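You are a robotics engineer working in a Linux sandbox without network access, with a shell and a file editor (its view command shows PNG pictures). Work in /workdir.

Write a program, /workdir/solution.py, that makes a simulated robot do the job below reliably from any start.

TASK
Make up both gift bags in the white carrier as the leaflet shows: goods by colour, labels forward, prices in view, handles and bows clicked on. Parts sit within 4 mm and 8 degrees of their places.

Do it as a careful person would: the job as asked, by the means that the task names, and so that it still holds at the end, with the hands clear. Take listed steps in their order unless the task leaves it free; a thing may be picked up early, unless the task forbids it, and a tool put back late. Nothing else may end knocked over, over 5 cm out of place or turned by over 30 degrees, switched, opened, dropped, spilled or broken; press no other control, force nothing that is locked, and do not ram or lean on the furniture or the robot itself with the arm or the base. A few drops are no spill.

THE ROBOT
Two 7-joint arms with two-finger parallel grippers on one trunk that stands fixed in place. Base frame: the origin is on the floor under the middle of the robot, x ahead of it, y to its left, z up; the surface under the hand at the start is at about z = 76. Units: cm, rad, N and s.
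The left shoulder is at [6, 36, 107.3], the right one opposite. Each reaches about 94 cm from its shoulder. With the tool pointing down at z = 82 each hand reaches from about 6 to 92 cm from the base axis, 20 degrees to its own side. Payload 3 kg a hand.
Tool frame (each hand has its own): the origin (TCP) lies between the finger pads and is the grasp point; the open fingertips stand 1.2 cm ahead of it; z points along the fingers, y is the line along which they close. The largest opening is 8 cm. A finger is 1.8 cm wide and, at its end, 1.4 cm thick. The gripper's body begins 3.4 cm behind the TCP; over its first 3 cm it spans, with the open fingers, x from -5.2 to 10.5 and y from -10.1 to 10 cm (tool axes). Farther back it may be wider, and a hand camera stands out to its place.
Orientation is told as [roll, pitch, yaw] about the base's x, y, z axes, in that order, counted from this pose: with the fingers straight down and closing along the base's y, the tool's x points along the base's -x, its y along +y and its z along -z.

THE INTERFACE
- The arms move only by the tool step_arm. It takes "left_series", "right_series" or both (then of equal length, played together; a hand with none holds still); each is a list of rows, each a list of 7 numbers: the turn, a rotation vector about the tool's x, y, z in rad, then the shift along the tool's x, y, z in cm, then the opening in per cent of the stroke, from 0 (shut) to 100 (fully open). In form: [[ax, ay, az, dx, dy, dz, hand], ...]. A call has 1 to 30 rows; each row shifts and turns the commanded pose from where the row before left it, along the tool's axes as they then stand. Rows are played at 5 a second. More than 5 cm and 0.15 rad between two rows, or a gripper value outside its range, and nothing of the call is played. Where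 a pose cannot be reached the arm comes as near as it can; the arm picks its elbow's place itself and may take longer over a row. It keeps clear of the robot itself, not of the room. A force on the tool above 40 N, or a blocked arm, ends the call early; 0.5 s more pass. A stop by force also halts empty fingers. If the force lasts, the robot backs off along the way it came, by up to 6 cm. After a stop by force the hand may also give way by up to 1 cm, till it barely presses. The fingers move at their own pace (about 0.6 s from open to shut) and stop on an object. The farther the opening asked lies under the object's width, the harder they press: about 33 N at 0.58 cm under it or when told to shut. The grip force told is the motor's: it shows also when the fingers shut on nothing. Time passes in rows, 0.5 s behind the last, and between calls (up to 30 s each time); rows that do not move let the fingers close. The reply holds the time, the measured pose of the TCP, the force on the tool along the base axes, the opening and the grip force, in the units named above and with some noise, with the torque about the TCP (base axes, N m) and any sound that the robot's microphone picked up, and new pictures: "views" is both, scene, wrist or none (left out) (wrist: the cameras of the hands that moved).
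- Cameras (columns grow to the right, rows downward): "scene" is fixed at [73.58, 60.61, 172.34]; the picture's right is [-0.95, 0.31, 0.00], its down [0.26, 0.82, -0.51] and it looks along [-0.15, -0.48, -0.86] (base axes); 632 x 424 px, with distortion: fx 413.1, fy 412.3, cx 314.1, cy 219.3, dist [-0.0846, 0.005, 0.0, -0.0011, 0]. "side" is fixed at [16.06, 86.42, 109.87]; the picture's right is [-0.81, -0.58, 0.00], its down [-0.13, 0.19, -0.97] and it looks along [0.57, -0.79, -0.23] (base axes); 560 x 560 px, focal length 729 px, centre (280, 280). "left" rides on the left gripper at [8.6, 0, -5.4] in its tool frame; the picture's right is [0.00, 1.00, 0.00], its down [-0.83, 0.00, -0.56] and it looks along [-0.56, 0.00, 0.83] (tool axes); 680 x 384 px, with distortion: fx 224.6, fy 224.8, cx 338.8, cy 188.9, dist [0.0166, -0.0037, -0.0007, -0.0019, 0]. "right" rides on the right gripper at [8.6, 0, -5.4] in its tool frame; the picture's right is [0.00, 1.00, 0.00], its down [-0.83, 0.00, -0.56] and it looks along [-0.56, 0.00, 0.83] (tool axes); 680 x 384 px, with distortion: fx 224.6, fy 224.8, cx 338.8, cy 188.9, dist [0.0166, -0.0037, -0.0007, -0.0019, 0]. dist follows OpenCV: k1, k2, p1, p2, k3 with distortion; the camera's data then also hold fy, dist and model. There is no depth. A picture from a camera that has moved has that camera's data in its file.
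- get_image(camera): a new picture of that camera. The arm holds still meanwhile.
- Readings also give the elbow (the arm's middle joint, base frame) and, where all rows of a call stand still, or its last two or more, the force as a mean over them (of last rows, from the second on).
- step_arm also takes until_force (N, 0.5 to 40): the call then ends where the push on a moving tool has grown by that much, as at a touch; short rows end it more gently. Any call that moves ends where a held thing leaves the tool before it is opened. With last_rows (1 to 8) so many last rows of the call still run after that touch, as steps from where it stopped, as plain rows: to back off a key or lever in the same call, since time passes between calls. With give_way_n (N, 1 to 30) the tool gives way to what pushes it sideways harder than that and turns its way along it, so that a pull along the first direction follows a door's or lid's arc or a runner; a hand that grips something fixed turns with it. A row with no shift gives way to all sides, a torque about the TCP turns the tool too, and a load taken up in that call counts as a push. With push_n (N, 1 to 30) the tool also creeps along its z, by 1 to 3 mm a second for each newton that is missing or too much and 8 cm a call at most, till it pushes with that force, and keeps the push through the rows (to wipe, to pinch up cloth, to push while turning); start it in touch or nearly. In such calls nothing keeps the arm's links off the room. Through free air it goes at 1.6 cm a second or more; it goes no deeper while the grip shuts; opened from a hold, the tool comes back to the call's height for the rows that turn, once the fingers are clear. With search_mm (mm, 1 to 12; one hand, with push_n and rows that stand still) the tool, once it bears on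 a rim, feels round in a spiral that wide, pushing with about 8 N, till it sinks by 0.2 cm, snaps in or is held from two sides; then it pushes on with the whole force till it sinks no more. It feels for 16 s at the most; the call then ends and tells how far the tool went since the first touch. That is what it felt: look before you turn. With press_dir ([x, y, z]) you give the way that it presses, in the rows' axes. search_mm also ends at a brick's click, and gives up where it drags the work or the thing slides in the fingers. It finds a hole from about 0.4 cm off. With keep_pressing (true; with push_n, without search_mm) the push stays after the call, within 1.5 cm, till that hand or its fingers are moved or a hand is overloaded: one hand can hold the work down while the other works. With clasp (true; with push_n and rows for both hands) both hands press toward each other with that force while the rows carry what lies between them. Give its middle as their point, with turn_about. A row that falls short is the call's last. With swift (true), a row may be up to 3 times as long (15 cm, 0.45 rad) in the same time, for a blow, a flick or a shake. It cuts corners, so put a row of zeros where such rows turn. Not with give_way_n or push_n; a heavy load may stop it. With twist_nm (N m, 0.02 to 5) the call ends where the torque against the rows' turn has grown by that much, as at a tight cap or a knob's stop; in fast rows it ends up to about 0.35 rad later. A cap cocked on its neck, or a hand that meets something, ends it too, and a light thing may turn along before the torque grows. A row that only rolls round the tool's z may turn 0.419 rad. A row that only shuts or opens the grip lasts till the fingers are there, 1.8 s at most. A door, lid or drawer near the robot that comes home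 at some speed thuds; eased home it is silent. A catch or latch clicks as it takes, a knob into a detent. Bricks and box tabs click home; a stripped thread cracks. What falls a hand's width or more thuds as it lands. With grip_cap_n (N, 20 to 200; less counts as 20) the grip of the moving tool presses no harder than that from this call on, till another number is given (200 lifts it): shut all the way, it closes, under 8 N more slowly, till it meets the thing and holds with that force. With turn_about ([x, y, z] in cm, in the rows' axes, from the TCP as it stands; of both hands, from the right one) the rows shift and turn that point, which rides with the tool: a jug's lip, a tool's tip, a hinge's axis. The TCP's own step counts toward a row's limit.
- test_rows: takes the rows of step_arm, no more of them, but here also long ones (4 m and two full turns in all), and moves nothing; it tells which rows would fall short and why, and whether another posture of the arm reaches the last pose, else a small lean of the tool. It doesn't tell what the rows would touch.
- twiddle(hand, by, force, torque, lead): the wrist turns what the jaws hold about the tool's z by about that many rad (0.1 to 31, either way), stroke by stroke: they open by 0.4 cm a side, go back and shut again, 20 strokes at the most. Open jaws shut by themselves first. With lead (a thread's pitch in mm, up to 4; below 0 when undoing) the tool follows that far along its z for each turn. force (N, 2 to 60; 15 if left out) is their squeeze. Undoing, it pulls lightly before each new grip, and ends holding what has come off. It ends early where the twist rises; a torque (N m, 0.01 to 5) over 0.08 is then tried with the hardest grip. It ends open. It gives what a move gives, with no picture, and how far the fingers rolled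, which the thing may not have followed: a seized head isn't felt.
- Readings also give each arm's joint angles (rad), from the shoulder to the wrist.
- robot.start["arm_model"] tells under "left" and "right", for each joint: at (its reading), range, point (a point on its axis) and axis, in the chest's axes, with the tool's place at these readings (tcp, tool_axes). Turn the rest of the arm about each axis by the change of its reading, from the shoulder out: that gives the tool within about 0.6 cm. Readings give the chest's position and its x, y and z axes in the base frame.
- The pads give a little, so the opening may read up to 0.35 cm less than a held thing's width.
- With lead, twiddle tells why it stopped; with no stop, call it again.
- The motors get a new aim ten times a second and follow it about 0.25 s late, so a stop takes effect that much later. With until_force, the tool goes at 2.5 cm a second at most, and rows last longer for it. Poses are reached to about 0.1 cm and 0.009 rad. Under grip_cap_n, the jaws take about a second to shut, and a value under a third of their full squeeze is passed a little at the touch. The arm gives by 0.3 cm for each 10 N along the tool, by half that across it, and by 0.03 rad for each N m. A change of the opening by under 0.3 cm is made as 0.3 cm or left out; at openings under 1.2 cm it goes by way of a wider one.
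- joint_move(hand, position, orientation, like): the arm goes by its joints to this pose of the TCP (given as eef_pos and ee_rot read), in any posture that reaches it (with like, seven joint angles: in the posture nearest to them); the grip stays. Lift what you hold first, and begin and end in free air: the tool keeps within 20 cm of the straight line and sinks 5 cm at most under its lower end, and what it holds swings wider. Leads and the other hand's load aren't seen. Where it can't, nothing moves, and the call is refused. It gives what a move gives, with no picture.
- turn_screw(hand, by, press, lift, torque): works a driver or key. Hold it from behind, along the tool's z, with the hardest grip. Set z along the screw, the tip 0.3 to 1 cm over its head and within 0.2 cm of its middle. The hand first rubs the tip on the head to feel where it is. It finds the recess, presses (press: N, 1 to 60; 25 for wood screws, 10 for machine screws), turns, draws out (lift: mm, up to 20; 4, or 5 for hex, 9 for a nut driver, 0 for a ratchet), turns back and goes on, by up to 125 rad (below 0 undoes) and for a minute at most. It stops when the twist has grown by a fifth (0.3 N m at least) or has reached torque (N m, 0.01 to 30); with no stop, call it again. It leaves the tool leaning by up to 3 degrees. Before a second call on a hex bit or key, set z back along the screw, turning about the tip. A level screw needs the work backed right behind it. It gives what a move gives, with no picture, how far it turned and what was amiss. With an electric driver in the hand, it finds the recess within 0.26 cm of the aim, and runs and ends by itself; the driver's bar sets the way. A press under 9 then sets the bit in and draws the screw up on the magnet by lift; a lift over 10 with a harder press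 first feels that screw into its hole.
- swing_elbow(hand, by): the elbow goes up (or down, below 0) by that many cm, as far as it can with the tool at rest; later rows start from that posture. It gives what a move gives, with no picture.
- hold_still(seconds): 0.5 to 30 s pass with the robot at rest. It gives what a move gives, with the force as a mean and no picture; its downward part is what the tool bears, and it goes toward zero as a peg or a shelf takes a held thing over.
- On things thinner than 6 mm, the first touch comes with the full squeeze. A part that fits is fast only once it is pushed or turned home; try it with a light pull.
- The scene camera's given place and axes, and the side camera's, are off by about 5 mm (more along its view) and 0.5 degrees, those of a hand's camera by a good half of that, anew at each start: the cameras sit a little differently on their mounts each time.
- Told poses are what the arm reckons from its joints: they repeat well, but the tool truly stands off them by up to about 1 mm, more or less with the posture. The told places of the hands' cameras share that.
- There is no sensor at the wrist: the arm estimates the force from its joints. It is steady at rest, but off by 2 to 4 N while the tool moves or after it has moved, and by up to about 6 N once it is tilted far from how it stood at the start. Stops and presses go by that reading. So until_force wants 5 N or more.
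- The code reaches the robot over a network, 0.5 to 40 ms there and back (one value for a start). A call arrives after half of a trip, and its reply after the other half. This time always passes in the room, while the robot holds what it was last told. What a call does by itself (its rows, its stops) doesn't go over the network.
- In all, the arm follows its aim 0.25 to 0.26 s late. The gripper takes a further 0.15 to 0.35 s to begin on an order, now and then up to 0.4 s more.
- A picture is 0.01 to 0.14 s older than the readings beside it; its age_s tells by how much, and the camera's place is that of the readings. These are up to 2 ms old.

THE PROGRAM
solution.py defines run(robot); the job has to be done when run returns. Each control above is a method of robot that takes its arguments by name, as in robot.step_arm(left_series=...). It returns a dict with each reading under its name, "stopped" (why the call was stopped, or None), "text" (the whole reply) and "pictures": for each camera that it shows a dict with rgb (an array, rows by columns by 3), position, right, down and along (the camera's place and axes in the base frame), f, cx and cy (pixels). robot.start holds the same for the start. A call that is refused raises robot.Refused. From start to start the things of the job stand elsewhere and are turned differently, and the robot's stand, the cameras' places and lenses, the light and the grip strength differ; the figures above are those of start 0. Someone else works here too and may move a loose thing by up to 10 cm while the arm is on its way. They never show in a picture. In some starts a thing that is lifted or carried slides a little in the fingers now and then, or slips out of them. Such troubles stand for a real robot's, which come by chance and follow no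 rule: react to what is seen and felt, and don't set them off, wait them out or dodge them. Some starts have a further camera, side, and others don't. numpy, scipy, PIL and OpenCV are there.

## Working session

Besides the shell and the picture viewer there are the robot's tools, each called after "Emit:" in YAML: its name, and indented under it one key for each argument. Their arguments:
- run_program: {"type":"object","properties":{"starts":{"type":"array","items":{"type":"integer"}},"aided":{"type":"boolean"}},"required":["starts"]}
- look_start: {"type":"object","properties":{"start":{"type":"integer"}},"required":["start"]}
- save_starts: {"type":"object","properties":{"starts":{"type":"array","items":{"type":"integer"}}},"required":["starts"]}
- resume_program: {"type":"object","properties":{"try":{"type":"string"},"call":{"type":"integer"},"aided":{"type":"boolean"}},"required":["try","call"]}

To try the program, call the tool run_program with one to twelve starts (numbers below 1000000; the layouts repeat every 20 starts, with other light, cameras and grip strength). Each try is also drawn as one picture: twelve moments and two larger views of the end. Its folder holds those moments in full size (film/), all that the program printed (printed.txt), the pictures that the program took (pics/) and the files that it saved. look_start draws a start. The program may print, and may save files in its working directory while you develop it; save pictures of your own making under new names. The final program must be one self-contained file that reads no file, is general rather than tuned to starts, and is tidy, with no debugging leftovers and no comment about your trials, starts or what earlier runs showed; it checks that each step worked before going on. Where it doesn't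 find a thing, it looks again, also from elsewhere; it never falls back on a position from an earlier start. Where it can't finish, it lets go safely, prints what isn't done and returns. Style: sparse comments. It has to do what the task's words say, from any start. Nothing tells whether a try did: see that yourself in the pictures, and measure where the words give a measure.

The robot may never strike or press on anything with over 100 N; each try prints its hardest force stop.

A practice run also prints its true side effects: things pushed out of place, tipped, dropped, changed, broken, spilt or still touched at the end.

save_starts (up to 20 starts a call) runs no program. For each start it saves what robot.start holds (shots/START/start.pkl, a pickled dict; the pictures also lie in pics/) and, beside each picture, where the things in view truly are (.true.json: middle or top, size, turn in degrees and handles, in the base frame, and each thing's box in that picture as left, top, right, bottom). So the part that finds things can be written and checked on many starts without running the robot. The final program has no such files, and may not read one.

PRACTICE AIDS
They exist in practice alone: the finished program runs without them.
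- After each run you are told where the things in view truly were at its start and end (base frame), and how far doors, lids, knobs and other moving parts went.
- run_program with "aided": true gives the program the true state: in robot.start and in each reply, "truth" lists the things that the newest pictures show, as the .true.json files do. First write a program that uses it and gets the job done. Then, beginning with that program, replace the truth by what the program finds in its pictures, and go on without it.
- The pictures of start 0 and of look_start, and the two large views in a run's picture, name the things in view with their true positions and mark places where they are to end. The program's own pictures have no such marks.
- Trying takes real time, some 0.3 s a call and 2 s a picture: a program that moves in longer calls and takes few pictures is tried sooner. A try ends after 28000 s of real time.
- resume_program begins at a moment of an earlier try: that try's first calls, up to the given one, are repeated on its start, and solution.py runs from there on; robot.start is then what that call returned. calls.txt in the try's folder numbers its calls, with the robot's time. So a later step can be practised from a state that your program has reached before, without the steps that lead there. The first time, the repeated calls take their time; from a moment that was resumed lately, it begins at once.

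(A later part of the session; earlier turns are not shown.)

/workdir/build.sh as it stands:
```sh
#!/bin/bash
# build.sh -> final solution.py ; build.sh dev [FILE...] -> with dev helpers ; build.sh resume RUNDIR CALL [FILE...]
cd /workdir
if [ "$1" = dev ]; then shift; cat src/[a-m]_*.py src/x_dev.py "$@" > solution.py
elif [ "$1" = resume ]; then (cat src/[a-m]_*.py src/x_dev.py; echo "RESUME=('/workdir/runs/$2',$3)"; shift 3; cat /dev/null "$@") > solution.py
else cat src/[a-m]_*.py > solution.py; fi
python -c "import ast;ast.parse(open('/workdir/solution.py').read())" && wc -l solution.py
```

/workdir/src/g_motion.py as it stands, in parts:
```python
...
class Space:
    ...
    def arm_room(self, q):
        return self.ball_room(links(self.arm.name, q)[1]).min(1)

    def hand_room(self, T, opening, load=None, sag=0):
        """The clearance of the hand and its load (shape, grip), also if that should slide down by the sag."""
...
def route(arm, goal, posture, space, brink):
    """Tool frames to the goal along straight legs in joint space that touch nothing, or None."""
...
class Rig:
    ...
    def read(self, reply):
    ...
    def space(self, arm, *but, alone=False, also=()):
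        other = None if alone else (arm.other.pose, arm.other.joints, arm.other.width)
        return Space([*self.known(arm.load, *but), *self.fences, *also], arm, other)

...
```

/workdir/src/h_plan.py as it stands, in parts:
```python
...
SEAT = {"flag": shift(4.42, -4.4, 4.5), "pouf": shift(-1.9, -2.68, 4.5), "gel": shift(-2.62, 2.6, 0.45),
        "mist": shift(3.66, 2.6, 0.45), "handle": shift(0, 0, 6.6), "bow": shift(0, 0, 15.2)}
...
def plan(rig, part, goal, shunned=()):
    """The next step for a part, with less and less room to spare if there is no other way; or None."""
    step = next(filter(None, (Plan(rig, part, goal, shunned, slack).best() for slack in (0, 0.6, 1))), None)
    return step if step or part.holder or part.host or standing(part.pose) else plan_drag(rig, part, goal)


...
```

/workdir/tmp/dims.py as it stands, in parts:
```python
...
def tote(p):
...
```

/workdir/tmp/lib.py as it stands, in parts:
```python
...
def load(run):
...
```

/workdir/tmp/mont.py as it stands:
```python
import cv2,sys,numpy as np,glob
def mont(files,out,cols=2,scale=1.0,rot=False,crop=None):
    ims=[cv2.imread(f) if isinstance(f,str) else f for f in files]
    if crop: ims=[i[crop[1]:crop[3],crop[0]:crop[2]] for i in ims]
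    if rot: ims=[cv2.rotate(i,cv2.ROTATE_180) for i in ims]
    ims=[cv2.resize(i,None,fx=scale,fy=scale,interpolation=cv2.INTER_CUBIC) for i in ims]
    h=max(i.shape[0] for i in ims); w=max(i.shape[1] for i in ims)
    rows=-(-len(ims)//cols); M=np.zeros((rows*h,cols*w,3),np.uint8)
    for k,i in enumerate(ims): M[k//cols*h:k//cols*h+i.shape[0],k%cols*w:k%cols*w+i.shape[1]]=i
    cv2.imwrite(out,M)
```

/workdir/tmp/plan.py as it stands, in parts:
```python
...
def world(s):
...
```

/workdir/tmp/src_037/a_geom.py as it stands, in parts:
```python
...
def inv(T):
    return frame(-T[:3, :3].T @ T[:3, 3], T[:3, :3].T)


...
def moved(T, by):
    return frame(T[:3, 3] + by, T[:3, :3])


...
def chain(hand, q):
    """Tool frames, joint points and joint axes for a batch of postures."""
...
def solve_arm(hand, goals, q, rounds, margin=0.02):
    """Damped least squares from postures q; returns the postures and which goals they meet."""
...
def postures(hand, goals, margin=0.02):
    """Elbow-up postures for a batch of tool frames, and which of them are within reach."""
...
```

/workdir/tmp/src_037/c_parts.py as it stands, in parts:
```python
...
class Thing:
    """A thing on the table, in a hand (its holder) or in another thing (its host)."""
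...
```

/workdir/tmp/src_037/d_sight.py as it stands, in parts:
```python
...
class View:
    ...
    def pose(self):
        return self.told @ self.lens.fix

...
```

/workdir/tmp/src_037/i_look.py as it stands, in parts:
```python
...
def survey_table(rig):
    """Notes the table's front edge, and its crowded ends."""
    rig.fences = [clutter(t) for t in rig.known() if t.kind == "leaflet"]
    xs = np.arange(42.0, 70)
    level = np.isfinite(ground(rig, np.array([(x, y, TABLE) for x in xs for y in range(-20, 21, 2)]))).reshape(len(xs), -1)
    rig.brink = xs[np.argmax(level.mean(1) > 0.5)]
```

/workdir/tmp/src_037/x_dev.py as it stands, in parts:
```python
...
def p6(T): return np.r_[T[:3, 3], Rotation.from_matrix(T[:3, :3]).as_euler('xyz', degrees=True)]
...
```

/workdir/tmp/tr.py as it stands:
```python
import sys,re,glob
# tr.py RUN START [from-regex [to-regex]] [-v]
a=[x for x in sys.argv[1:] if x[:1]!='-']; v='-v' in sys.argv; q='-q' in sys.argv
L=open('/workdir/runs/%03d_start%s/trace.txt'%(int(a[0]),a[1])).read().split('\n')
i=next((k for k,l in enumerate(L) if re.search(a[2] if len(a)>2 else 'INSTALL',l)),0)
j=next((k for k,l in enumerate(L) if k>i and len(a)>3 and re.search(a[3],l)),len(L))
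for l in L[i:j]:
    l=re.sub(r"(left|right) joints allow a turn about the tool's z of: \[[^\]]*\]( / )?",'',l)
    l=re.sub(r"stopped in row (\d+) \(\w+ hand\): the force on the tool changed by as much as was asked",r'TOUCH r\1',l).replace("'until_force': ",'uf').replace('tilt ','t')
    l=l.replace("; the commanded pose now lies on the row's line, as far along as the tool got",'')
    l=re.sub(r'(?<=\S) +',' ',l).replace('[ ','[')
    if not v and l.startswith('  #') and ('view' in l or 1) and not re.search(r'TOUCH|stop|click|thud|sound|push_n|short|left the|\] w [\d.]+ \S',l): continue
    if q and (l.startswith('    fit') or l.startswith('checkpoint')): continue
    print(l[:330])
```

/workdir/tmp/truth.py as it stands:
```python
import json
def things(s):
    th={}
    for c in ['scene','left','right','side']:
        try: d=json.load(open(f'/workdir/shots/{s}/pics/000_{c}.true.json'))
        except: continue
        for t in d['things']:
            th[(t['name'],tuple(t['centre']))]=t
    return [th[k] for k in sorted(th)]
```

```bash
cd /workdir && cat src/h_plan.py; cat tmp/routes.py | head -40
```

```text
# ---------------------------------------------------------------- ways to hold each part

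# What a grasp is good for: to seat the part, to carry it and hand it over, to do so after a fall, or only to lay it elsewhere.
SEATS, CARRIES, RESCUES, SHIFTS = range(4)
# The tool's frame in the part's, the width held, the opening to come with, a cost and the use.
Grasp = namedtuple("Grasp", "frame width opening cost use")
STANDOFF = 6.0
BOTTLES = ("gel", "mist")


def pinches(centre, closing, approach, tilts, width, opening, cost=0.0, use=SEATS, back=0.0):
    """Both ways round, and tilted about the line along which the fingers close."""
    found = []
    for tilt, side in itertools.product(tilts, (1, -1)):
        y, z = side * unit(closing), spin(unit(closing) * np.radians(tilt)) @ unit(approach)
        T = frame(np.array(centre) - back * z, np.array([np.cross(y, z), y, z]).T)
        found.append(Grasp(T, width, opening, cost + (tilt / 50) ** 2, use))
    return found


def fan(limit, step=15):
    return np.arange(-limit, limit + 1, step)


def cap_pinches(height, width):
    return [g for a in range(0, 180, 15) for g in pinches((0, 0, height), turn(EZ, a)[:3, 0], -EZ, fan(60), width, width + 2.2)]


def nips(skin, centre, least):
    """Pinches on a flat part from either face, wherever two of its edges lie about parallel and at least so far apart."""
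    found = []
    for angle, side, lean, tilt in itertools.product(range(0, 180, 12), (90, -90), fan(15), fan(30)):
        R = (turn(EY, angle) @ turn(EX, side + lean) @ turn(EY, tilt))[:3, :3]
        local = (skin - centre) @ R
        for aside, back in itertools.product(np.arange(-4.2, 4.3, 0.7), (0.2, 0.8)):
            tcp = aside * turn(EY, angle)[:3, 0] @ R - back * EZ
            beyond = np.maximum(np.abs(local[:, 0] - tcp[0]) - 0.9, local[:, 2] - tcp[2] - 1.2)
            inner, outer = local[beyond < -0.3, 1], local[beyond < 0.3, 1]
            if len(inner) > 20 and least < np.ptp(outer) < min(np.ptp(inner) + 0.55, 7.05):
                tcp[1] = (outer.min() + outer.max()) / 2
                cost = 2 * (np.ptp(outer) - np.ptp(inner)) + back / 2 + abs(aside) / 6 + (lean / 25) ** 2 + (tilt / 50) ** 2
                found += [Grasp(frame(centre + R @ tcp, R) @ turn(EZ, flip), np.ptp(inner), min(8, np.ptp(outer) + 1.2), cost, SHIFTS)
                          for flip in (0, 180)]
    return found


def rod_pinches(centre, outward):
    """Pinches about square to the rod of a fallen handle, also with just a corner of the pads."""
    found, along = [], np.cross(EY, outward)
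    for side, lean in itertools.product((-90, 0, 90), fan(15)):
        approach = spin(np.radians(side + lean) * along) @ -outward
        for grasp in pinches(centre, np.cross(along, approach), approach, fan(75), 0.5, 1.8, 1.5 + abs(lean) / 8, RESCUES):
            corner = grasp.frame[:3, :3] @ (0.9 * np.sign((grasp.frame[:3, 0] @ approach).round(3)), 0, 1.2)
            found += [grasp, grasp._replace(frame=moved(grasp.frame, 0.3 * approach - corner), cost=grasp.cost + 2)]
    return found


@lru_cache(None)
def grasps(kind):
    found, shape = [], SHAPES[kind]
    if kind == "tote":
        for s in (-1, 1):
            for y, z in ((-2.2, 8.6), (2.2, 8.6), (2.2, 7.2)):
                found += pinches((s * 6.3, y, z), EX, -EZ, fan(45), 0.3, 2.2, z - 6.9)
        for y, z in ((-5.2, 8.6), (5.2, 8.6), (5.2, 7.2)):
            found += pinches((0, y, z), EY, -EZ, fan(45), 0.3, 2.2, z - 7.2)
    elif kind == "flag":
        for z in (7.4, 8.2):
            found += pinches((0, 0, z), EX, -EZ, fan(60, 7.5), 4.2, 6.0, 1.5 * (z - 7.4))
            found += pinches((0, 0, z), EY, -EZ, fan(90), 0.2, 2.0, 1.5 * (z - 7.4))
        found += pinches((0, 0, 3.8), EY, EZ, (-90, -60, 60, 90), 0.2, 2.0, use=CARRIES)
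    elif kind == "pouf":
        for z in (5.7, 6.1, 6.9):
            found += pinches((0, 0, z), EY, -EZ, fan(45), 3.8, 5.4, 2 * (z - 5.7), back=0.9)
        for roll, side, back in itertools.product(fan(24, 12), (EY, -EY), (0.2, 0.9)):
            found += pinches((0, 0, 4.5), turn(EY, roll)[:3, 0], side, fan(60, 10), 7, 8, 1 + back + abs(roll) / 15, CARRIES, back)
        for roll, lean, back in itertools.product(range(0, 360, 20), (0, -22, 22), (1.6, 2.8)):
            T = shift(0, 0, 4.5) @ turn(EY, roll) @ shift(0, 0, -back) @ turn(EX, lean)
            found += pinches(T[:3, 3], T[:3, 1], T[:3, 2], [0], 4, 5.4 + abs(lean) / 20, back + abs(lean) / 15, CARRIES)
    elif kind == "gel":
        found += cap_pinches(15.25, 3.6)
        for s, z in itertools.product((-1, 1), (4, 6, 8, 10)):
            found += pinches((0, 0, z), EX, (0, s, -0.27), fan(30), 6.6, 8, 1 + (z < 5), CARRIES, 0.4)
        for s, a in itertools.product((-1, 1), fan(24, 12)):
            found += pinches((0, 0, 15.25), turn(EZ, a)[:3, 0], turn(EZ, a)[:3, :3] @ (0, s, -0.6), fan(30), 3.6, 5, 4, CARRIES)
    elif kind == "mist":
        found += cap_pinches(16.9, 3.1)
        for a, z, (use, back) in itertools.product(fan(35, 5), (5.5, 7.5, 9.5), ((CARRIES, 0.5), (SHIFTS, 1.1), (SHIFTS, 1.6))):
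            across, toward = turn(EZ, a)[:3, :2].T
            found += pinches((0, 0, z), across, -toward, fan(30), 4.5, 5.9, back + abs(z - 7.5) / 4 + abs(a) / 50, use, back)
    elif kind == "handle":
        found += pinches((0, 0, 16.1), EY, -EZ, fan(60, 7.5), 0.5, 2.4, back=-0.3)
        for s in (-1, 1):
            found += pinches((s * 5.78, 0, 14.78), EY, (-s, 0, -1), fan(45), 0.5, 2.4, 0.2, CARRIES)
            found += pinches((s * 7.1, 0, 10), EY, -s * EX, fan(45), 0.5, 2.4, 0.5, CARRIES)
            for centre, closing in (((0, 0, 16.1), EZ), ((7.1, 0, 10), EX), ((-7.1, 0, 10), EX)):
                found += pinches(centre, closing, s * EY, fan(45), 0.5, 2.4, 0.5, CARRIES)
        for angle, drop in [(a, 0) for a in fan(66, 22)] + list(itertools.product((-90, 90), range(1, 12, 2))):
            outward = turn(EY, angle)[:3, 2]
            found += rod_pinches((2.6 * np.sign(angle), 0, 11.6 - drop) + 4.5 * outward, outward)
    elif kind == "bow":
        found += pinches((0, 0, 4.6), EY, -EZ, fan(90), 3.8, 5.4, back=0.9)
        for s in (-1, 1):
            found += pinches((s * 2.2, 0, 4), EY, -s * EX, fan(30), 3.0, 5.4, 0.5, CARRIES, 0.3)
            for back in (0, 0.5, 1.0):
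                found += pinches((0, 0, 0.15), EX, (0, s, 0.4), fan(40, 10), 1.8, 3.2, 0.3 + back, CARRIES, back)
        # A narrower nip has one finger in the notch beside the clip, where the bow would jam on it.
        found += nips(np.vstack([solid.skin(0.15) for solid in (*shape.solids[:3], RIBBON.solids[0])]), np.array([0, 0, 4.0]), 6.5)
    return [g for g in found if fingers(round(g.opening, 1)).clearance(g.frame, shape.skin) > 0.1
            and PALM.clearance(g.frame, shape.skin) > 0.15]


def holds(options, pose, rise, space, slack=0.0):
    """For each grasp, the cost to one arm of holding the part at this pose and lifting it; infinite if it can't."""
    hand, cost = space.arm.name, np.full(len(options), np.inf)
    tools = pose @ np.array([g.frame for g in options]).reshape(-1, 4, 4)
    index = np.nonzero((np.linalg.norm(tools[:, :3, 3] - 20.7 * tools[:, :3, 2] - SHOULDER[hand], axis=1) < 81)
                       & (tools[:, 2, 2] < 0.3))[0]
    if not len(index):
        return cost
    tools, margin = tools[index], 0.08 - 0.06 * slack
    solved = [postures(hand, T, margin) for T in (shift(0, 0, rise) @ tools, tools @ shift(0, 0, -STANDOFF))]
    solved.append(solve_arm(hand, tools, solved[1][0], 12, margin))
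    ok = np.all([met & (space.arm_room(q) > 0.5 - slack) for q, met in solved], 0)
    least = np.max([strain(q) for q, _ in solved], 0) + [options[i].cost for i in index]
    rough = 0
    for n in np.nonzero(ok)[0][np.argsort(least[ok])]:
        grasp, T = options[index[n]], tools[n]
        if grasp.use >= RESCUES and rough > 20:
            continue
        ways = [T @ shift(0, 0, -d) for d in (0, 3, STANDOFF)] + [moved(T, (0, 0, f * rise)) for f in (0.5, 1)]
        tips = space.least(fingers(round(grasp.opening, 1)), [T @ shift(0, 0, -d) for d in (0, 2, 4)], 0.12 - 0.3 * slack)
        palm = tips and space.least(PALM, ways, 0.5 - 0.4 * slack)
        if palm:
            cost[index[n]] = least[n] + 0.15 / (tips + 0.12) + 0.8 / (palm + 0.5)
            rough += grasp.use >= RESCUES
    return cost


def passable(given, taken, slack=0.0):
    """Whether one hand can come to a grasp, and the other leave its own, without the two touching."""
    if SHIFTS in (given.use, taken.use) or given.frame[:3, 2] @ taken.frame[:3, 2] > 0.3 or apart(given.frame, taken.frame)[0] < 2:
        return False
    for fixed, moving in ((given, taken), (taken, given)):
        tips, palm = (apply(fixed.frame, s.skin) for s in (fingers(round(fixed.width, 1)), PALM))
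        for T in (moving.frame, moving.frame @ shift(0, 0, -2), moving.frame @ shift(0, 0, -STANDOFF)):
            if min(PALM.clearance(T, np.vstack([tips, palm])), fingers(moving.opening).clearance(T, palm)) < 1 - 0.4 * slack or \
                    min(fingers(round(w, 1)).clearance(T, tips) for w in (moving.opening, moving.width)) < 0.45 - 0.3 * slack:
                return False
    return True


# ---------------------------------------------------------------- planning a part's way to its seat

# Where each part sits in its host; how high it is lifted from the table, and how high above its seat it is lined up.
SEAT = {"flag": shift(4.42, -4.4, 4.5), "pouf": shift(-1.9, -2.68, 4.5), "gel": shift(-2.62, 2.6, 0.45),
        "mist": shift(3.66, 2.6, 0.45), "handle": shift(0, 0, 6.6), "bow": shift(0, 0, 15.2)}
POCKETS = shift(-8.75, 0, 0.95), shift(8.75, 0, 0.95)
LIFT = {"tote": 3, "flag": 3, "pouf": 3.5, "gel": 2.5, "mist": 2.5, "handle": 5.5, "bow": 3}
HOVER = {"tote": 4.2, "flag": 6.2, "pouf": 6.4, "gel": 12, "mist": 12, "handle": 9.3, "bow": 3.8}
# How far each part may be tipped forward to stay put on the table.
AT_REST = {"tote": (0,), "pouf": (0, 85, -85), "gel": (0, 90, -90), "mist": (0, 90), "bow": (82, -82)}

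# What to do next with a part held so: "seat" it, "rest" it at a pose, "pass" it at a pose to the other hand's grasp,
# or "drag" it to a pose.
Step = namedtuple("Step", "cost arm grasp action pose taken slack", defaults=(None, None, 0.0))


def lift_of(part):
    return (HOVER if part.host else LIFT)[part.kind]


def cheapest(costs, count):
    return [i for i in np.argsort(costs)[:count] if np.isfinite(costs[i])]


class Plan:
    """The cheapest way to bring a part to its goal: directly, by way of the table, or from hand to hand.

    With no goal, the part is only to be put down, upright if it can stand.
    """

    def __init__(self, rig, part, goal, shunned, slack):
        self.rig, self.part, self.goal, self.slack, self.options = rig, part, goal, slack, list(grasps(part.kind))
        self.spaces, self.count = [rig.space(arm, part, alone=True) for arm in rig.arms], len(self.options)
        self.fits = lru_cache(None)(lambda i, j: passable(self.options[i], self.options[j], slack * (i == self.count)))
        if part.holder:
            self.options.append(part.holder.grasp._replace(frame=inv(part.holder.grip)))
        self.uses = np.array([[g.use for g in self.options]] * 2)
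        self.penalty = np.array([[2.0 * sum(a is arm and g is grasp for a, g in shunned) for grasp in self.options] for arm in rig.arms])
        if part.holder:
            self.penalty[1 - rig.arms.index(part.holder), -1] = np.inf
            self.now = np.where(np.arange(len(self.options)) == self.count, self.penalty, np.inf)
        else:
            fit_for = np.where(self.uses == SEATS, part.pose[2, 2] > 0.7, not standing(part.pose))
            fit_for |= (self.uses != RESCUES) & (part.kind not in BOTTLES)
            self.now = self.holds(part.pose, lift_of(part), fit_for) + self.penalty
        seating = (self.uses == SEATS) & np.isfinite(self.penalty)
        self.last = np.where(seating, 0, np.inf) if goal is None else self.holds(goal, HOVER[part.kind], seating)

    def holds(self, pose, rise, wanted):
        cost = np.full(wanted.shape, np.inf)
        for row, space, wish in zip(cost, self.spaces, wanted):
            index = np.nonzero(wish)[0]
            for slack, index in ((self.slack, index[index < self.count]), (1, index[index >= self.count])):
                row[index] = holds([self.options[i] for i in index], pose, rise, space, slack)
        return cost

    def step(self, costs, extra, *action):
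        k, i = np.unravel_index(costs.argmin(), costs.shape)
        return Step(costs[k, i] + extra, self.rig.arms[k], self.options[i], *action)

    def best(self):
        step = self.step(self.now + self.last, np.inf if self.goal is None else 0, "seat")
        self.last[:, self.count:] = np.inf
        if np.isinf(step.cost) or step.cost > 6 and not self.part.holder:
            if self.goal is not None and self.part.kind in ("flag", "pouf", "handle", "bow"):
                step = min([step, *self.passes()], key=lambda s: s.cost)
            if step.cost > 12 or step.action == "seat":
                step = min([step, *self.rests()], key=lambda s: s.cost)
        return step if np.isfinite(step.cost) else None

    def onward(self):
        """What is left to do, for each grasp by which the part might be picked up lying."""
        cost = np.full(self.last.shape, np.inf)
        for k, i in np.argwhere(self.uses[:, :self.count] == CARRIES):
            erects = self.part.kind == "pouf" and self.options[i].frame[2, 2] < -0.6
            if erects or self.part.kind in BOTTLES or self.goal is None:
                cost[k, i] = 6
            else:
                cost[k, i] = next((3 + self.last[1 - k, j] for j in cheapest(self.last[1 - k], 8) if self.fits(i, j)), np.inf)
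        return cost

    def rests(self):
        kind, steps = self.part.kind, []
        for tip in AT_REST.get(kind, ()) if np.isfinite(self.now).any() else ():
            onward, leeway = self.onward() if tip else self.last, shift(0, 0, 0.6 * (kind == "bow"))
            for poses in free_places(self.rig, self.part, tip, self.spaces[0], 0 if self.goal is not None else self.part.middle[1]):
                for pose in poses:
                    put = self.now + self.holds(leeway @ pose, LIFT[kind], np.isfinite(self.now))
                    if np.isfinite(put).any():
                        after = (self.holds(pose, LIFT[kind], np.isfinite(onward)) + onward).min()
                        steps.append(self.step(put, 3 + after, "rest", pose))
                if any(s.cost < self.now.min() + onward.min() + 8 for s in steps):
                    return steps
        return steps

    def passes(self):
        options, ways, now = self.options, [], np.where(self.uses == SHIFTS, np.inf, self.now)
        first, last = ([cheapest(row, 14) for row in costs] for costs in (now, self.last + self.penalty))
        for k in (0, 1):
            ways += [(now[k, i] + self.last[1 - k, j] + self.penalty[1 - k, j] + 3, k, i, j) for i in first[k] for j in last[1 - k]]
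            ways += [(now[k, i] + self.last[k, j] + options[m].cost + self.penalty[1 - k, m] + 7, k, i, m, j)
                     for i in first[k] for j in last[k] for m in np.nonzero(self.uses[k, :self.count] < RESCUES)[0]]
        meet = lru_cache(None)(lambda k, i, j: self.meeting(k, options[i], options[j]))
        for cost, k, *chain in sorted(ways):
            pairs = list(zip(chain, chain[1:]))
            if all(self.fits(*pair) for pair in pairs) and all(meet((k + n) % 2, *pair) is not None for n, pair in enumerate(pairs)):
                return [Step(cost, self.rig.arms[k], options[chain[0]], "pass", meet(k, *pairs[0]), options[chain[1]], self.slack)]
            if meet.cache_info().currsize > 25:
                break
        return []

    def meeting(self, k, given, taken):
        """A pose of the part in free air at which both arms hold it with ease."""
        turns = Rotation.random(500, random_state=1).as_matrix()
        ways = turns @ np.array([given.frame[:3, 2], taken.frame[:3, 2]])[::1 - 2 * k].T
        turns = turns[np.argsort(ways[:, 1, 0] - ways[:, 1, 1] + 0.6 * ways[:, 2].sum(1) - 0.6 * ways[:, 0].sum(1))[:90]]
        middle = (given.frame[:3, 3] + taken.frame[:3, 3]) / 2
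        for place in ((self.rig.brink + 6, 0, 101), (self.rig.brink + 6, 0, 108), (52, 0, 108)):
            poses = np.array([frame(place - R @ middle, R) for R in turns])
            cost, balls = np.zeros(len(poses)), []
            sides = ((self.spaces[k], given), (self.spaces[1 - k], taken))
            for space, grasp in sides:
                (q, ok), (away, also) = (postures(space.arm.name, poses @ grasp.frame @ shift(0, 0, -d), 0.08) for d in (0, STANDOFF))
                cost += np.where(ok & also & (space.arm_room(q) > 2), np.maximum(strain(q), strain(away)), np.inf)
                balls.append(links(space.arm.name, q)[1])
            cost[np.linalg.norm(balls[0][:, :, None] - balls[1][:, None], axis=3).min((1, 2)) < 2 * Space.BALL + 6] = np.inf
            for i in cheapest(cost, None):
                if all(space.hand_room(poses[i] @ grasp.frame @ shift(0, 0, -d), grasp.opening) > 2
                       for space, grasp in sides for d in (0, STANDOFF)) and self.spaces[0].room(poses[i], self.part.shape) > 2:
                    return poses[i]
        return None


def plan(rig, part, goal, shunned=()):
    """The next step for a part, with less and less room to spare if there is no other way; or None."""
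    step = next(filter(None, (Plan(rig, part, goal, shunned, slack).best() for slack in (0, 0.6, 1))), None)
    return step if step or part.holder or part.host or standing(part.pose) else plan_drag(rig, part, goal)


def plan_drag(rig, part, goal):
    """A way to draw a lying part, with shut fingertips pressed on it, to where it can be picked up; or None."""
    start, skin = part.pose, apply(part.pose, part.shape.skin)
    spaces, top = [rig.space(arm, part, alone=True) for arm in rig.arms], skin[np.argmin(
        np.linalg.norm(skin - part.middle - 6 * EZ, axis=1))]
    pads = [g._replace(frame=inv(start) @ g.frame) for a in range(0, 180, 30)
            for g in pinches(top, turn(EZ, a)[:3, 0], -EZ, fan(50, 25), 0, 0, back=1.2)]
    touch = np.array([holds(pads, start, 4, space, 0.6) for space in spaces])
    room = lambda move: spaces[0].room(moved(start, move + 0.4 * EZ), part.shape)
    moves = np.array([far * turn(EZ, a)[:3, 0] for a in range(0, 360, 15) for far in (4, 7, 10, 14, 19, 25)])
    places, tried = (part.middle + moves) * (1, 1, 0) + TABLE * EZ, []
    cost = np.linalg.norm(places[:, :2] - (62, 0), axis=1) / 25 + np.linalg.norm(moves, axis=1) / 12 \
        + 15 / spaces[0].tree.query(places + 11 * EZ)[0].clip(1, 10)
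    cost[(places[:, 0] < rig.brink + 4) | np.isnan(ground(rig, places)) | np.isinf(touch.min())] = np.inf
    for move in moves[cheapest(cost, None)]:
        if len(tried) > 11 or any(np.linalg.norm(move - other) < 3.5 for other in tried) or \
                any(room(by) < min(room(0 * move), 0.2) - 0.1 for by in np.linspace(move, 0 * move, 12)):
            continue
        tried.append(move)
        costs = touch + sum(np.array([holds(pads, moved(start, f * move), 4, space, 0.6) for space in spaces]) for f in (0.3, 0.6, 1))
        part.pose = moved(start, move)
        onward = np.isfinite(costs.min()) and Plan(rig, part, goal, (), 0.8).best()
        part.pose = start
        if onward:
            k, i = np.unravel_index(costs.argmin(), costs.shape)
            return Step(onward.cost + 10, rig.arms[k], pads[i], "drag", moved(start, move))
    return None


def ground(rig, points):
    """The height of the bare cloth or board at points of the table top; nan where there is neither."""
    bare, seen = np.zeros((2, len(points)))
    for view in rig.overview:
        shown = view.shows(points) & (unit(view.pose[:3, 3] - points)[:, 2] > 0.8)
        bare, seen = bare + shown * (sample(view.pale, view.project(points)[:, None])[:, 0] > 0.6), seen + shown
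    heights = np.where(bare > 0.6 * seen, TABLE, np.nan)
    for stand in rig.known():
        if stand.kind in ("tray", "board"):
            heights[(np.abs(apply(inv(stand.pose), points)[:, :2]) < stand.shape.high[:2]).all(1)] = TABLE + 0.8
    return heights


def free_places(rig, part, tip, space, side):
    """For a few places with room for a part that is tipped so, the handiest first: the poses it can have there."""
    shape, corner = SHAPES[part.kind], np.array([36, -66, TABLE])
    tipped = turn(EX, tip) @ frame(-shape.middle)
    tipped = shift(0, 0, -apply(tipped, shape.corners)[:, 2].min()) @ tipped
    heights = ground(rig, corner + np.c_[np.argwhere(np.ones((60, 133))), np.zeros(60 * 133)]).reshape(60, 133)
    places = np.array([(x, y, TABLE) for x in np.arange(50, 80, 2.0) for y in np.arange(-50, 51, 2.0)])
    room = space.tree.query(places + (0, 0, 4.5))[0]
    cost = np.abs(places[:, 1] - side) / 10 + np.abs(places[:, 0] - 62) / 10 + 3 / np.clip(room - 3.5, 0.1, 6)
    foot, done = apply(tipped, shape.skin[::5]) * (1, 1, 0), []
    foot += 1.5 * unit(foot)
    for place in places[np.argsort(cost)]:
        if len(done) < 6 and all(np.linalg.norm(place - other) > 8 for other in done):
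            poses = []
            for yaw in range(-180, 180, 30):
                under = heights[tuple(np.round(apply(upright(*place, yaw), foot) - corner).astype(int).T[:2])]
                if np.ptp(under) == 0 and space.room(upright(*place[:2], under[0] + 1.2, yaw) @ tipped, shape) > 1:
                    poses.append(upright(*place[:2], under[0], yaw) @ tipped)
            if len(poses) > (1 if shape.radius > 9 else 3):
                done.append(place)
                yield poses
__name__='x'; exec(open('tmp/plan.py').read())
import re
new_route=route
src=open('tmp/src_035/g_motion.py').read(); exec(src[src.index('def route('):src.index('class Rig')].replace('def route(','def old_route('))
def put(rig,a,T,q=None):
    a.aim=a.pose=T; a.joints=postures(a.name,[T],0.02)[0][0] if q is None else q
    if a.load: a.load.pose=T@a.grip
def go(rig,a,goal,tag):
    q=next((q[0] for q,ok in (postures(a.name,[goal],m) for m in (0.08,0.02)) if ok[0]),None)
    if q is None: print(tag,'no posture'); return
    sp=rig.space(a); out=[]; load=a.load and (a.load.shape,a.grip)
    for f in (old_route,new_route):
        t=time.time(); p=f(a,goal,q,sp,rig.brink)
        if not p: out.append(None); continue
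        P=np.array([a.aim,*p])[:,:3,3]; s=np.r_[0,np.cumsum(np.linalg.norm(np.diff(P,axis=0),axis=1))][1:]
        r=[sp.hand_room(T,max(a.opening,a.width),load) for T,x in zip(p,s) if 12<x<s[-1]-12]
        out.append((len(p),round(float(min(r+[3])),1)))
    N[0]+=1
    if out[0]!=out[1] or out[0] is None or out[1][1]<1.1: print(tag,*out,flush=True)
    put(rig,a,goal,q)
def home(rig,a,tag):
    if apart(a.aim,a.home)[0]>1: go(rig,a,a.home,tag+' home')
def grab(a,p,g):
    put(rig,a,p.pose@g.frame); a.width=g.width; a.opening=0; p.holder=a; a.load=p; a.grasp=g; a.grip=inv(g.frame)
def drop(a):
    if a.load.holder is a: a.load.holder=None
    a.load=None; a.width=a.opening=a.grasp.opening; put(rig,a,a.aim@shift(0,0,-STANDOFF))
def sim(rig,p,goal,tag):
    for _ in range(8):
        st=plan(rig,p,goal)
        if st is None: print(tag,'NONE'); break
        a=st.arm; home(rig,a.other,tag)
        if st.action=='drag': p.pose=st.pose; continue
        if not p.holder:
            a.width=a.opening=st.grasp.opening; go(rig,a,p.pose@st.grasp.frame@shift(0,0,-STANDOFF),tag+' fetch'); grab(a,p,st.grasp); put(rig,a,moved(a.aim,(0,0,lift_of(p))))
        elif st.action=='seat':
            go(rig,a,moved(goal,(0,0,HOVER[p.kind]))@inv(a.grip),tag+' seat'); put(rig,a,goal@inv(a.grip)); drop(a); break
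        elif st.action=='rest':
            go(rig,a,moved(st.pose,(0,0,LIFT[p.kind]))@inv(a.grip),tag+' rest'); put(rig,a,st.pose@inv(a.grip)); drop(a)
            if goal is None and standing(p.pose): break
```

```bash
cd /workdir && cat src/x_dev.py; cat tmp/h219.py; ls runs/040_start209 | head
```

```text
# ================================================================ development only
import pickle, time, sys, traceback, os, re
np.set_printoptions(precision=2, suppress=True, linewidth=220)
NAMES = {'gift tote': 'tote', 'rose pouf': 'pouf', 'shower gel': 'gel', 'body mist': 'mist', 'tote handle': 'handle', 'clip bow': 'bow', 'price flag': 'flag', 'bag carrier': 'carrier'}
def p6(T): return np.r_[T[:3, 3], Rotation.from_matrix(T[:3, :3]).as_euler('xyz', degrees=True)]
def s6(T): x = p6(T); return '[%.2f %.2f %.2f|%.1f %.1f %.1f]' % tuple(x)
def from_truth(ts):
    out = []
    for t in ts:
        k = [v for n, v in NAMES.items() if n in t['name']]
        if not k: continue
        k = k[0]; c = {'purple': 'purple', 'violet': 'purple', 'orange': 'orange', 'citrus': 'orange'}.get(t['name'].split()[0])
        out.append(Thing(k, c, upright(*t['centre'], t['yaw']) @ turn(EX, t['tilt'] if k != 'flag' else -t['tilt']) @ shift(0, 0, -t['size'][2] / 2))); out[-1].t = t
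    return out
LOG, TAG, TRACE, CALLS, TRUTH, T0 = [], [''], [], [0], [None], time.time()
def note(*a): TRACE.append(' '.join(str(x) for x in a))
class Proxy:
    def __init__(s, r): s.r = r; s.start = r.start; s.Refused = r.Refused
    def __getattr__(s, n):
        def call(**k):
            CALLS[0] += 1; rep = getattr(s.r, n)(**k)
            if n == 'get_image': TRUTH[0] = rep.get('truth'); return rep
            h = 'left' if 'left_series' in k or k.get('hand') == 'left' else 'right'
            extra = [l for l in rep['text'].split('\n') if not re.match(r'(time|left_|right_|chest|truth|(left|right) joints allow)', l) and l.strip()]
            opts = {a: (np.round(b, 2).tolist() if a == 'press_dir' else b) for a, b in k.items() if 'series' not in a and a not in ('position', 'orientation', 'like')}
            note('  #%d %.1f %s %s' % (CALLS[0], rep['time'], h[0], n if n != 'step_arm' else len(k[h + '_series'])), opts or '', np.round(rep[h + '_eef_pos'], 2), 'F', np.round(rep[h + '_ft_force'], 1), 'w', rep[h + '_grip_width'], ' / '.join(extra)[:260])
            return rep
        return call
def versus(t):
    c = [u for u in from_truth(TRUTH[0] or []) if u.name == t.name]
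    if not c or t.pose is None: return ''
    mid = apply(t.pose, (0, 0, c[0].t['size'][2] / 2)); u = min(c, key=lambda u: np.linalg.norm(u.t['centre'] - mid))
    return 'err %s yaw %.1f tilt %.1f/%s' % (mid - u.t['centre'], (heading(t.pose[:3, 0]) - u.t['yaw'] + 180) % 360 - 180, np.degrees(np.arccos(min(1, t.pose[2, 2]))), u.t['tilt'])
def _shoot(self, arm):
    r = self.robot.get_image(camera=arm.name); pic = r['pictures'][arm.name]
    v = View(pic, arm.lens, arm.bodies()[:1] + arm.other.bodies()); v.id = len(LOG)
    LOG.append(dict(tag=TAG[0], hand=arm.name, pic={k: x for k, x in pic.items() if k != 'rgb'}, png=cv2.imencode('.jpg', pic['rgb'], [1, 97, cv2.IMWRITE_JPEG_SAMPLING_FACTOR, cv2.IMWRITE_JPEG_SAMPLING_FACTOR_444])[1], lens=arm.lens, truth=r.get('truth'), time=self.reply['time'],
                    poses={a.name: a.pose for a in self.arms}, widths={a.name: a.width for a in self.arms}, joints={a.name: a.joints for a in self.arms}, things=[(t.kind, t.colour, t.pose) for t in self.known()]))
    note('  #%d view %d %s' % (CALLS[0], v.id, arm.name[0])); return v
Rig.shoot = _shoot
_fit = fit
SCORES = {}
def fit(beliefs, views, *a):
    r = _fit(beliefs, views, *a)
    for b in beliefs: SCORES.setdefault(b.thing, []).append(b)
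    return r
_measure, _find = measure, find
def measure(things, views, others, spreads=None):
    SCORES.clear(); old = [t.pose for t in things]; r = _measure(things, views, others, spreads)
    for t, T in zip(things, old):
        m = frame(t.shape.middle); S = SCORES[t]
        note('    fit', [getattr(v, 'id', -1) for v in views], t.name, 's' + '/'.join('%.2f' % b.score for b in S[:2] + S[2:][-2:]), 'n%d' % S[-1].support, 'd', s6(inv(T @ m) @ t.pose @ m), versus(t), 'LOST' * (t in r))
    return r
def find(thing, views, others, *a, **k):
    SCORES.clear(); r = _find(thing, views, others, *a, **k)
    note('    find', thing.name, r, 's%.2f' % max([b.score for S in SCORES.values() for b in S] + [0]), s6(thing.pose) if r else '', 'unfaced' * (not thing.faced), versus(thing) if len(LOG) > 16 else '')
    return r
_sharpen = sharpen
def sharpen(bow, handle, views, others):
    SCORES.clear(); T = bow.pose; _sharpen(bow, handle, views, others)
    note('    fit clip', ['%.2f' % b.score for S in SCORES.values() for b in S], 'd', s6(inv(T) @ bow.pose), versus(bow))
_plan = plan
def plan(*a):
    t = time.time(); r = _plan(*a)
    if time.time() - t > 8: note('   plan took %.0fs' % (time.time() - t))
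    return r
def wrap(name):
    f = getattr(Job, name)
    def g(self, *a, **k):
        part = [x for x in a if isinstance(x, Thing)][:1]; old = TAG[0]
        TAG[0] = (part[0].name + ' ' if part else '') + name
        st = [x for x in a if isinstance(x, Step)]
        if name != 'lower': note(TAG[0].upper() if name == 'install' else ' ' + TAG[0], *(['%s %s c%.1f w%.1f' % (st[0].arm.name, st[0].action, st[0].cost, st[0].grasp.width), s6(st[0].grasp.frame)] if st else []))
        if name == 'install': checkpoint(self.rig, part[0].name)
        try: r = f(self, *a, **k)
        except Trouble as e: note('   !!', name, type(e).__name__, e); raise
        finally: TAG[0] = old
        if name == 'lower': note('   height %.2f' % r)
        if name == 'install': note(' = %s' % part[0].name, s6(inv(a[1].pose @ a[2]) @ part[0].pose) if part[0].pose is not None and len(a) > 1 and a[1].pose is not None else None, part[0].placed, 'real %.0fs' % (time.time() - T0))
        return r
    setattr(Job, name, g)
for _n in [n for n in vars(Job) if n in ('install', 'fetch', 'rest', 'hand_over', 'seat', 'seek', 'inspect', 'verify', 'put_down', 'lower', 'drag', 'jolted')]: wrap(_n)
STATES = {}
def checkpoint(rig, name):
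    idx = {id(t): i for i, t in enumerate(rig.things)}
    STATES[CALLS[0]] = dict(name=name, things=[(t.kind, t.colour, t.pose, t.faced, idx.get(id(t.host))) for t in rig.things], arms=[(a.aim, a.opening, a.lens.fix, a.lens.white) for a in rig.arms])
    note('checkpoint', CALLS[0])
def restore(rig, run, call):
    S = pickle.load(open(run + '/states.pkl', 'rb'))[call]; CALLS[0] = call
    rig.things = [Thing(*t[:3]) for t in S['things']]
    for t, s in zip(rig.things, S['things']):
        t.faced = s[3]; t.lodge(None if s[4] is None else rig.things[s[4]], None if s[4] is None else inv(rig.things[s[4]].pose) @ t.pose); t.placed = s[4] is not None
    for a, s in zip(rig.arms, S['arms']): a.aim, a.opening, a.lens.fix, a.lens.white = s
    for s in pickle.load(open(run + '/log.pkl', 'rb'))[:16]:
        h = s['hand']; o = 'left' if h == 'right' else 'right'; s['lens'] = rig.arms[h == 'right'].lens; LOG.append(s)
        rig.overview.append(View(dict(s['pic'], rgb=cv2.imdecode(s['png'], 1)), s['lens'], [(fingers(8), s['poses'][h]), (PALM, s['poses'][o])]))
    survey_table(rig)
def dump():
    pickle.dump([dict(s, lens=(s['lens'].fix, s['lens'].white)) for s in LOG], open('log.pkl', 'wb'))
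    pickle.dump(STATES, open('states.pkl', 'wb')); open('trace.txt', 'w').write('\n'.join(TRACE) + '\n')
_run, RESUME = run, None
def run(robot):
    global take_stock
    try:
        if RESUME: take_stock = lambda rig: restore(rig, *RESUME)
        _run(Proxy(robot))
    except BaseException:
        note(traceback.format_exc()); print(''.join(traceback.format_exc().splitlines(True)[-3:]))
    dump(); print('real %.0fs calls %d' % (time.time() - T0, CALLS[0]))
import json
__name__='x'
exec(open('tmp/plan.py').read())
def finalviews(run,nums):
    V=[]; L={h:Lens() for h in HANDS}
    for n in nums:
        f=glob.glob(f'runs/{run}/pics/{n:03d}_*.png')[0]; h=f.split('_')[-1][:-4]; j=json.load(open(f[:-3]+'json')); j['rgb']=cv2.imread(f)[...,::-1].copy()
        v=View(j,L[h],[]); v.screens=[(fingers(8),v.told@inv(CAMERA))]; v.id=n; v.hand=h; V.append(v)
    return V,L
def late(s,upto):
    rig,by=world(s)
    for k in ('tote','flag','pouf','gel','mist','handle','bow'):
        for c in (('orange','purple') if k in('tote','flag','pouf') else COLOURS):
            p=by[c+' '+k]; goal=by['carrier'].pose@POCKETS[COLOURS.index(c)] if k=='tote' else by[c+(' handle' if k=='bow' else ' tote')].pose@SEAT[k]
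            if p.name==upto: return rig,by,p,goal
            p.pose=goal
if len(sys.argv)>1 and sys.argv[1]=='find':
    rig,by,p,goal=late(19,'orange handle')
    nums=sorted(int(os.path.basename(f).split('_')[0]) for f in glob.glob('runs/037_start219/pics/*.png') if '/000_' not in f)
    V,L=finalviews('037_start219',nums[:16]+[n for n in nums if 470<n<=538])
    for a in rig.arms: a.lens=L[a.name]
    calibrate(rig.arms,V[:16]); V=V[16:]; print([v.id for v in V])
    print(find(p,V,rig.known(p),fallen=True),p6(p.pose),p.middle)
    pickle.dump(p.pose,open('tmp/h219.pkl','wb'))
    sheet([overlay(v,[(p.shape,p.pose)],size=400) for v in (V[-9],V[-8],V[-5])],3)
    print(apply(p.pose,[(7.1,0,0),(7.1,0,11.6),(0,0,16.1),(-7.1,0,11.6),(-7.1,0,0)]))
calls.txt
film
film.png
log.pkl
pics
printed.txt
solution.py
states.pkl
trace.txt
```

```bash
cd /workdir && cat > tmp/r209.py <<'E'
__name__='x'; exec(open('tmp/lib.py').read())
Lg=pickle.load(open('runs/040_start209/log.pkl','rb'))
for i,s in enumerate(Lg):
    if 'orange handle' in s['tag']: print(i,s['tag'],s['time'])
E
python tmp/r209.py | head -40; python tmp/tr.py 40 209 "ORANGE HANDLE INSTALL" "put_down" -v -q | cut -c1-160 | tail -22; sed -n 1,30p tmp/plan.py
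```

```text
44 orange handle fetch 332.2
45 orange handle seek 358.5
46 orange handle seek 363.0
47 orange handle seek 370.9
48 orange handle seek 378.8
49 orange handle seek 385.5
50 orange handle seek 391.4
51 orange handle seek 393.8
52 orange handle seek 397.5
53 orange handle seek 401.3
54 orange handle seek 404.9
55 orange handle seek 407.8
56 orange handle seek 410.6
57 orange handle seek 413.1
58 orange handle seek 417.6
59 orange handle seek 419.9
60 orange handle seek 423.7
61 orange handle seek 427.5
62 orange handle seek 431.0
63 orange handle seek 434.0
64 orange handle seek 436.7
65 orange handle seek 439.2
66 orange handle inspect 453.5
67 orange handle inspect 459.6
68 orange handle inspect 467.8
69 orange handle inspect 473.4
70 orange handle inspect 481.6
71 orange handle fetch 495.8
72 orange handle seek 529.5
73 orange handle seek 535.2
74 orange handle seek 540.7
75 orange handle seek 547.2
76 orange handle seek 551.7
77 orange handle seek 558.0
78 orange handle seek 560.4
79 orange handle seek 564.1
80 orange handle seek 568.5
81 orange handle seek 572.1
82 orange handle seek 575.0
83 orange handle seek 577.8
  #223 480.1 r 30 [66.53 -3.82 103.74] F [2.1 1.1 1.1] w 7.99 
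  #224 481.6 r 5 [67.1 -6.4 96.71] F [-0.5 0.4 0.9] w 7.99 
  #225 view 70 r
    find orange handle True s0.75 [82.44 -25.64 77.81|89.8 5.4 -93.8] err [-0.04 0.01 0.04] yaw 0.2 t89.8/90
 orange handle fetch right pass c9.6 w0.5 [-7.10 0.90 0.60|90.0 90.0 0.0]
  #226 491.9 r 30 [77.99 -13.31 96.54] F [-0.6 -0.5 -1.6] w 1.8 
  #227 495.8 r 17 [82.31 -19.09 85.54] F [0.4 -1.4 -0.3] w 1.8 
  #228 view 71 r
  #229 497.0 r 3 [82.31 -19.05 83.86] F [0.6 -1.8 -0.7] w 1.8 
  #230 498.9 r 7 {uf7} [82.32 -18.71 80.79] F [2.1 -0.5 0.9] w 1.8 
  #231 500.6 r 6 {uf6} [82.39 -18.59 79.49] F [2.4 0.7 0.1] w 1.8 
  #232 501.7 r 2 [82.39 -18.59 79.48] F [2.4 0.7 0.1] w 0.44 
  #233 503.6 r 7 [82.31 -18.62 84.97] F [0.7 -0.5 -1.9] w 0.44 
  #234 504.7 r 3 [82.33 -18.64 84.98] F [0.9 -0.4 -1.9] w 0.44 
 orange handle hand_over right pass c4.5 w0.5 [-7.12 0.97 0.53|131.6 89.7 41.5]
   !! hand_over Trouble no free way for the orange handle
  #235 506.7 r 3 [82.33 -18.64 84.98] F [0.9 -0.4 -2. ] w 0.44 
 orange handle hand_over right pass c4.5 w0.5 [-7.12 0.97 0.53|131.6 89.7 41.5]
   !! hand_over Trouble no free way for the orange handle
  #236 508.7 r 3 [82.33 -18.64 84.98] F [0.9 -0.3 -2. ] w 0.44 
 orange handle hand_over right pass c4.5 w0.5 [-7.12 0.97 0.53|131.6 89.7 41.5]
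   !! hand_over Trouble no free way for the orange handle
exec(open('tmp/lib.py').read())
RUN={int(r.split('start')[1])%20:r for r in glob.glob('runs/00[789]*')}
def world(s):
    rig=Rig(type('R',(),{'start':pickle.load(open(f'shots/{s}/start.pkl','rb'))})); rig.overview=load(RUN[s])[:16]
    D=[Thing(*t[:3]) for t in pickle.load(open(f'tmp/det{s}.pkl','rb'))]; T=[Thing(*t) for t in pickle.load(open(f'tmp/true{s}.pkl','rb'))]
    rig.things=T+[t for t in D if t.kind in('leaflet','tray','board')]; survey_table(rig)
    for t in T:
        if t.kind=='flag': t.pose=upright(*t.pose[:3,3],heading(t.pose[:3,0]))
        if t.kind=='bow' or t.kind=='mist' and not standing(t.pose):
            t.pose=[d for d in D if d.name==t.name][0].pose
            if t.kind=='mist': t.pose=t.pose@turn(EZ,heading(t.pose[2,:2])-90)
    for f,c in zip(sorted([t for t in T if t.kind=='flag'],key=lambda t:t.pose[0,3]),('orange','purple')): f.name=c+' flag'
    return rig,{t.name:t for t in rig.things}
def simulate(rig,p,goal):
    txt=''
    for _ in range(8):
        st=plan(rig,p,goal)
        if st is None: txt+='!!NONE'; break
        if st.action=='drag': txt+='drag%s '%(st.pose-p.pose)[:2,3].round(); p.pose=st.pose; continue
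        if not p.holder: txt+='%s(%.1f w%.1f%s)'%(st.arm.name[0].upper(),st.cost,st.grasp.width,'~'*(st.grasp.use==SHIFTS)); a,g=st.arm,st.grasp
        elif st.action=='seat': break
        elif st.action=='rest':
            p.holder.load=None; p.holder=None; p.pose=st.pose; txt+='_%d,%d%s_'%(*p.middle[:2],'' if standing(p.pose) else 'ly')
            if goal is None and standing(p.pose): break
            continue
        else: p.holder.load=None; a,g=p.holder.other,st.taken; p.pose=st.pose; txt+='>'+a.name[0].upper()+'%.0f'%np.degrees(np.arccos(-g.frame[2,2]))
        p.holder=a; a.load=p; a.grasp=g; a.grip=inv(g.frame)
    if p.holder: p.holder.load=None; p.holder=None
    return txt
if __name__=='__main__':
```

```bash
cd /workdir && cat > tmp/r209.py <<'E'
__name__='x'; exec(open('tmp/plan.py').read())
Lg=pickle.load(open('runs/040_start209/log.pkl','rb')); s=Lg[71]
rig,by=world(9); rig.things=[Thing(*t) for t in s['things']]; survey_table(rig)
p=[t for t in rig.things if t.name=='orange handle'][0]; tote=[t for t in rig.things if t.name=='orange tote'][0]
for a in rig.arms: a.pose=a.aim=s['poses'][a.name]; a.joints=s['joints'][a.name]; a.width=s['widths'][a.name]
goal=tote.pose@SEAT['handle']; st=plan(rig,p,goal); a=st.arm; print(st.action,a.name,p6(st.grasp.frame))
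a.pose=a.aim=moved(p.pose@st.grasp.frame,(0,0,5.5)); a.joints=postures(a.name,[a.aim],0.02)[0][0]
p.holder=a; a.load=p; a.grasp=st.grasp; a.grip=inv(st.grasp.frame); p.pose=a.pose@a.grip; a.width=.44; a.opening=0
st=plan(rig,p,goal); print(st.action,p6(st.pose)); G=st.pose@inv(a.grip); print('from',p6(a.aim),a.joints,'to',p6(G))
q=postures(a.name,[G],0.08)[0][0]; print(q); sp=rig.space(a); load=(p.shape,a.grip)
print([sp.hand_room(T,.44,load) for T in (a.aim,G)],sp.arm_room(np.array([a.joints,q])))
for by_ in [(0, 0, 6), (0, 0, 14), (-10, 0, 5), (-12, 0, 14), (-22, 8 * a.side, 22), (0, 0, 19), (0, 0, 24)]:
    for T,qq in ((a.aim,a.joints),(G,q)):
        r=solve_arm(a.name,moved(T,by_)[None],qq[None],15); F=chain(a.name,r[0])[0][0]
        print(by_,r[1],round(sp.hand_room(F,.44,load),1),sp.arm_room(r[0]).round(1),end=' | ')
    print()
print(route(a,G,q,sp,rig.brink) is not None)
for t in rig.things: print(t.name,p6(t.pose)[:3])
E
python tmp/r209.py
```

```text
pass right [-7.1  0.9  0.6 90.  90.   0. ]
pass [  59.49   -8.61   99.11   82.18    5.5  -167.95]
from [  82.31  -18.63   84.88 -174.58    0.24   -3.82] [ 0.19  1.03  0.03  1.04  0.08  1.05 -2.91] to [  66.21   -6.69  100.76 -174.45    7.79  -77.2 ]
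[ 0.39  0.36  0.04  1.78  0.13  0.88 -1.43]
[np.float64(0.1445735594837636), 3.0] [ 4.16 36.53]
(0, 0, 6) [ True] 0.0 [28.3] | (0, 0, 6) [ True] 3.0 [35.6] | 
(0, 0, 14) [ True] 0.7 [36.3] | (0, 0, 14) [ True] 3.0 [35.4] | 
(-10, 0, 5) [ True] -0.1 [27.3] | (-10, 0, 5) [ True] 3.0 [32.7] | 
(-12, 0, 14) [ True] 0.1 [36.3] | (-12, 0, 14) [ True] 3.0 [32.1] | 
(-22, -8, 22) [ True] 3.0 [44.3] | (-22, -8, 22) [ True] 3.0 [39.4] | 
(0, 0, 19) [ True] 3.0 [37.9] | (0, 0, 19) [ True] 3.0 [36.] | 
(0, 0, 24) [False] 3.0 [34.1] | (0, 0, 24) [ True] 3.0 [37.] | 
False
leaflet [83.2  20.02 75.9 ]
carrier [73.96 -0.88 75.93]
flag [74.98 23.13 76.8 ]
flag [80.6  23.15 76.84]
purple tote [73.89  7.92 76.95]
orange tote [73.98 -9.62 76.87]
purple mist [ 69.83 -34.42  76.83]
orange mist [ 62.43 -17.2   76.03]
purple gel [ 61.78 -40.92  76.72]
orange gel [ 70.56 -42.45  76.72]
purple pouf [60.46 23.87 76.73]
orange pouf [68.23 23.86 76.65]
purple handle [73.83  7.93 83.47]
orange handle [ 82.44 -25.64  83.31]
purple bow [ 53.76 -27.62  76.68]
orange bow [ 70.01 -25.26  77.3 ]
tray [70.01 32.68 75.89]
board [ 72.75 -33.47  75.9 ]<sys>:0: UserWarning: Gimbal lock detected. Setting third angle to zero since it is not possible to uniquely determine all angles.
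```

```bash
cd /workdir && ./build.sh && cp solution.py tmp/solution_041.py && rm -rf tmp/src_041 && cp -r src tmp/src_041
python -m pyflakes solution.py 2>/dev/null | head; grep -n "x_dev\|development" solution.py | head
```

```text
2417 solution.py
```

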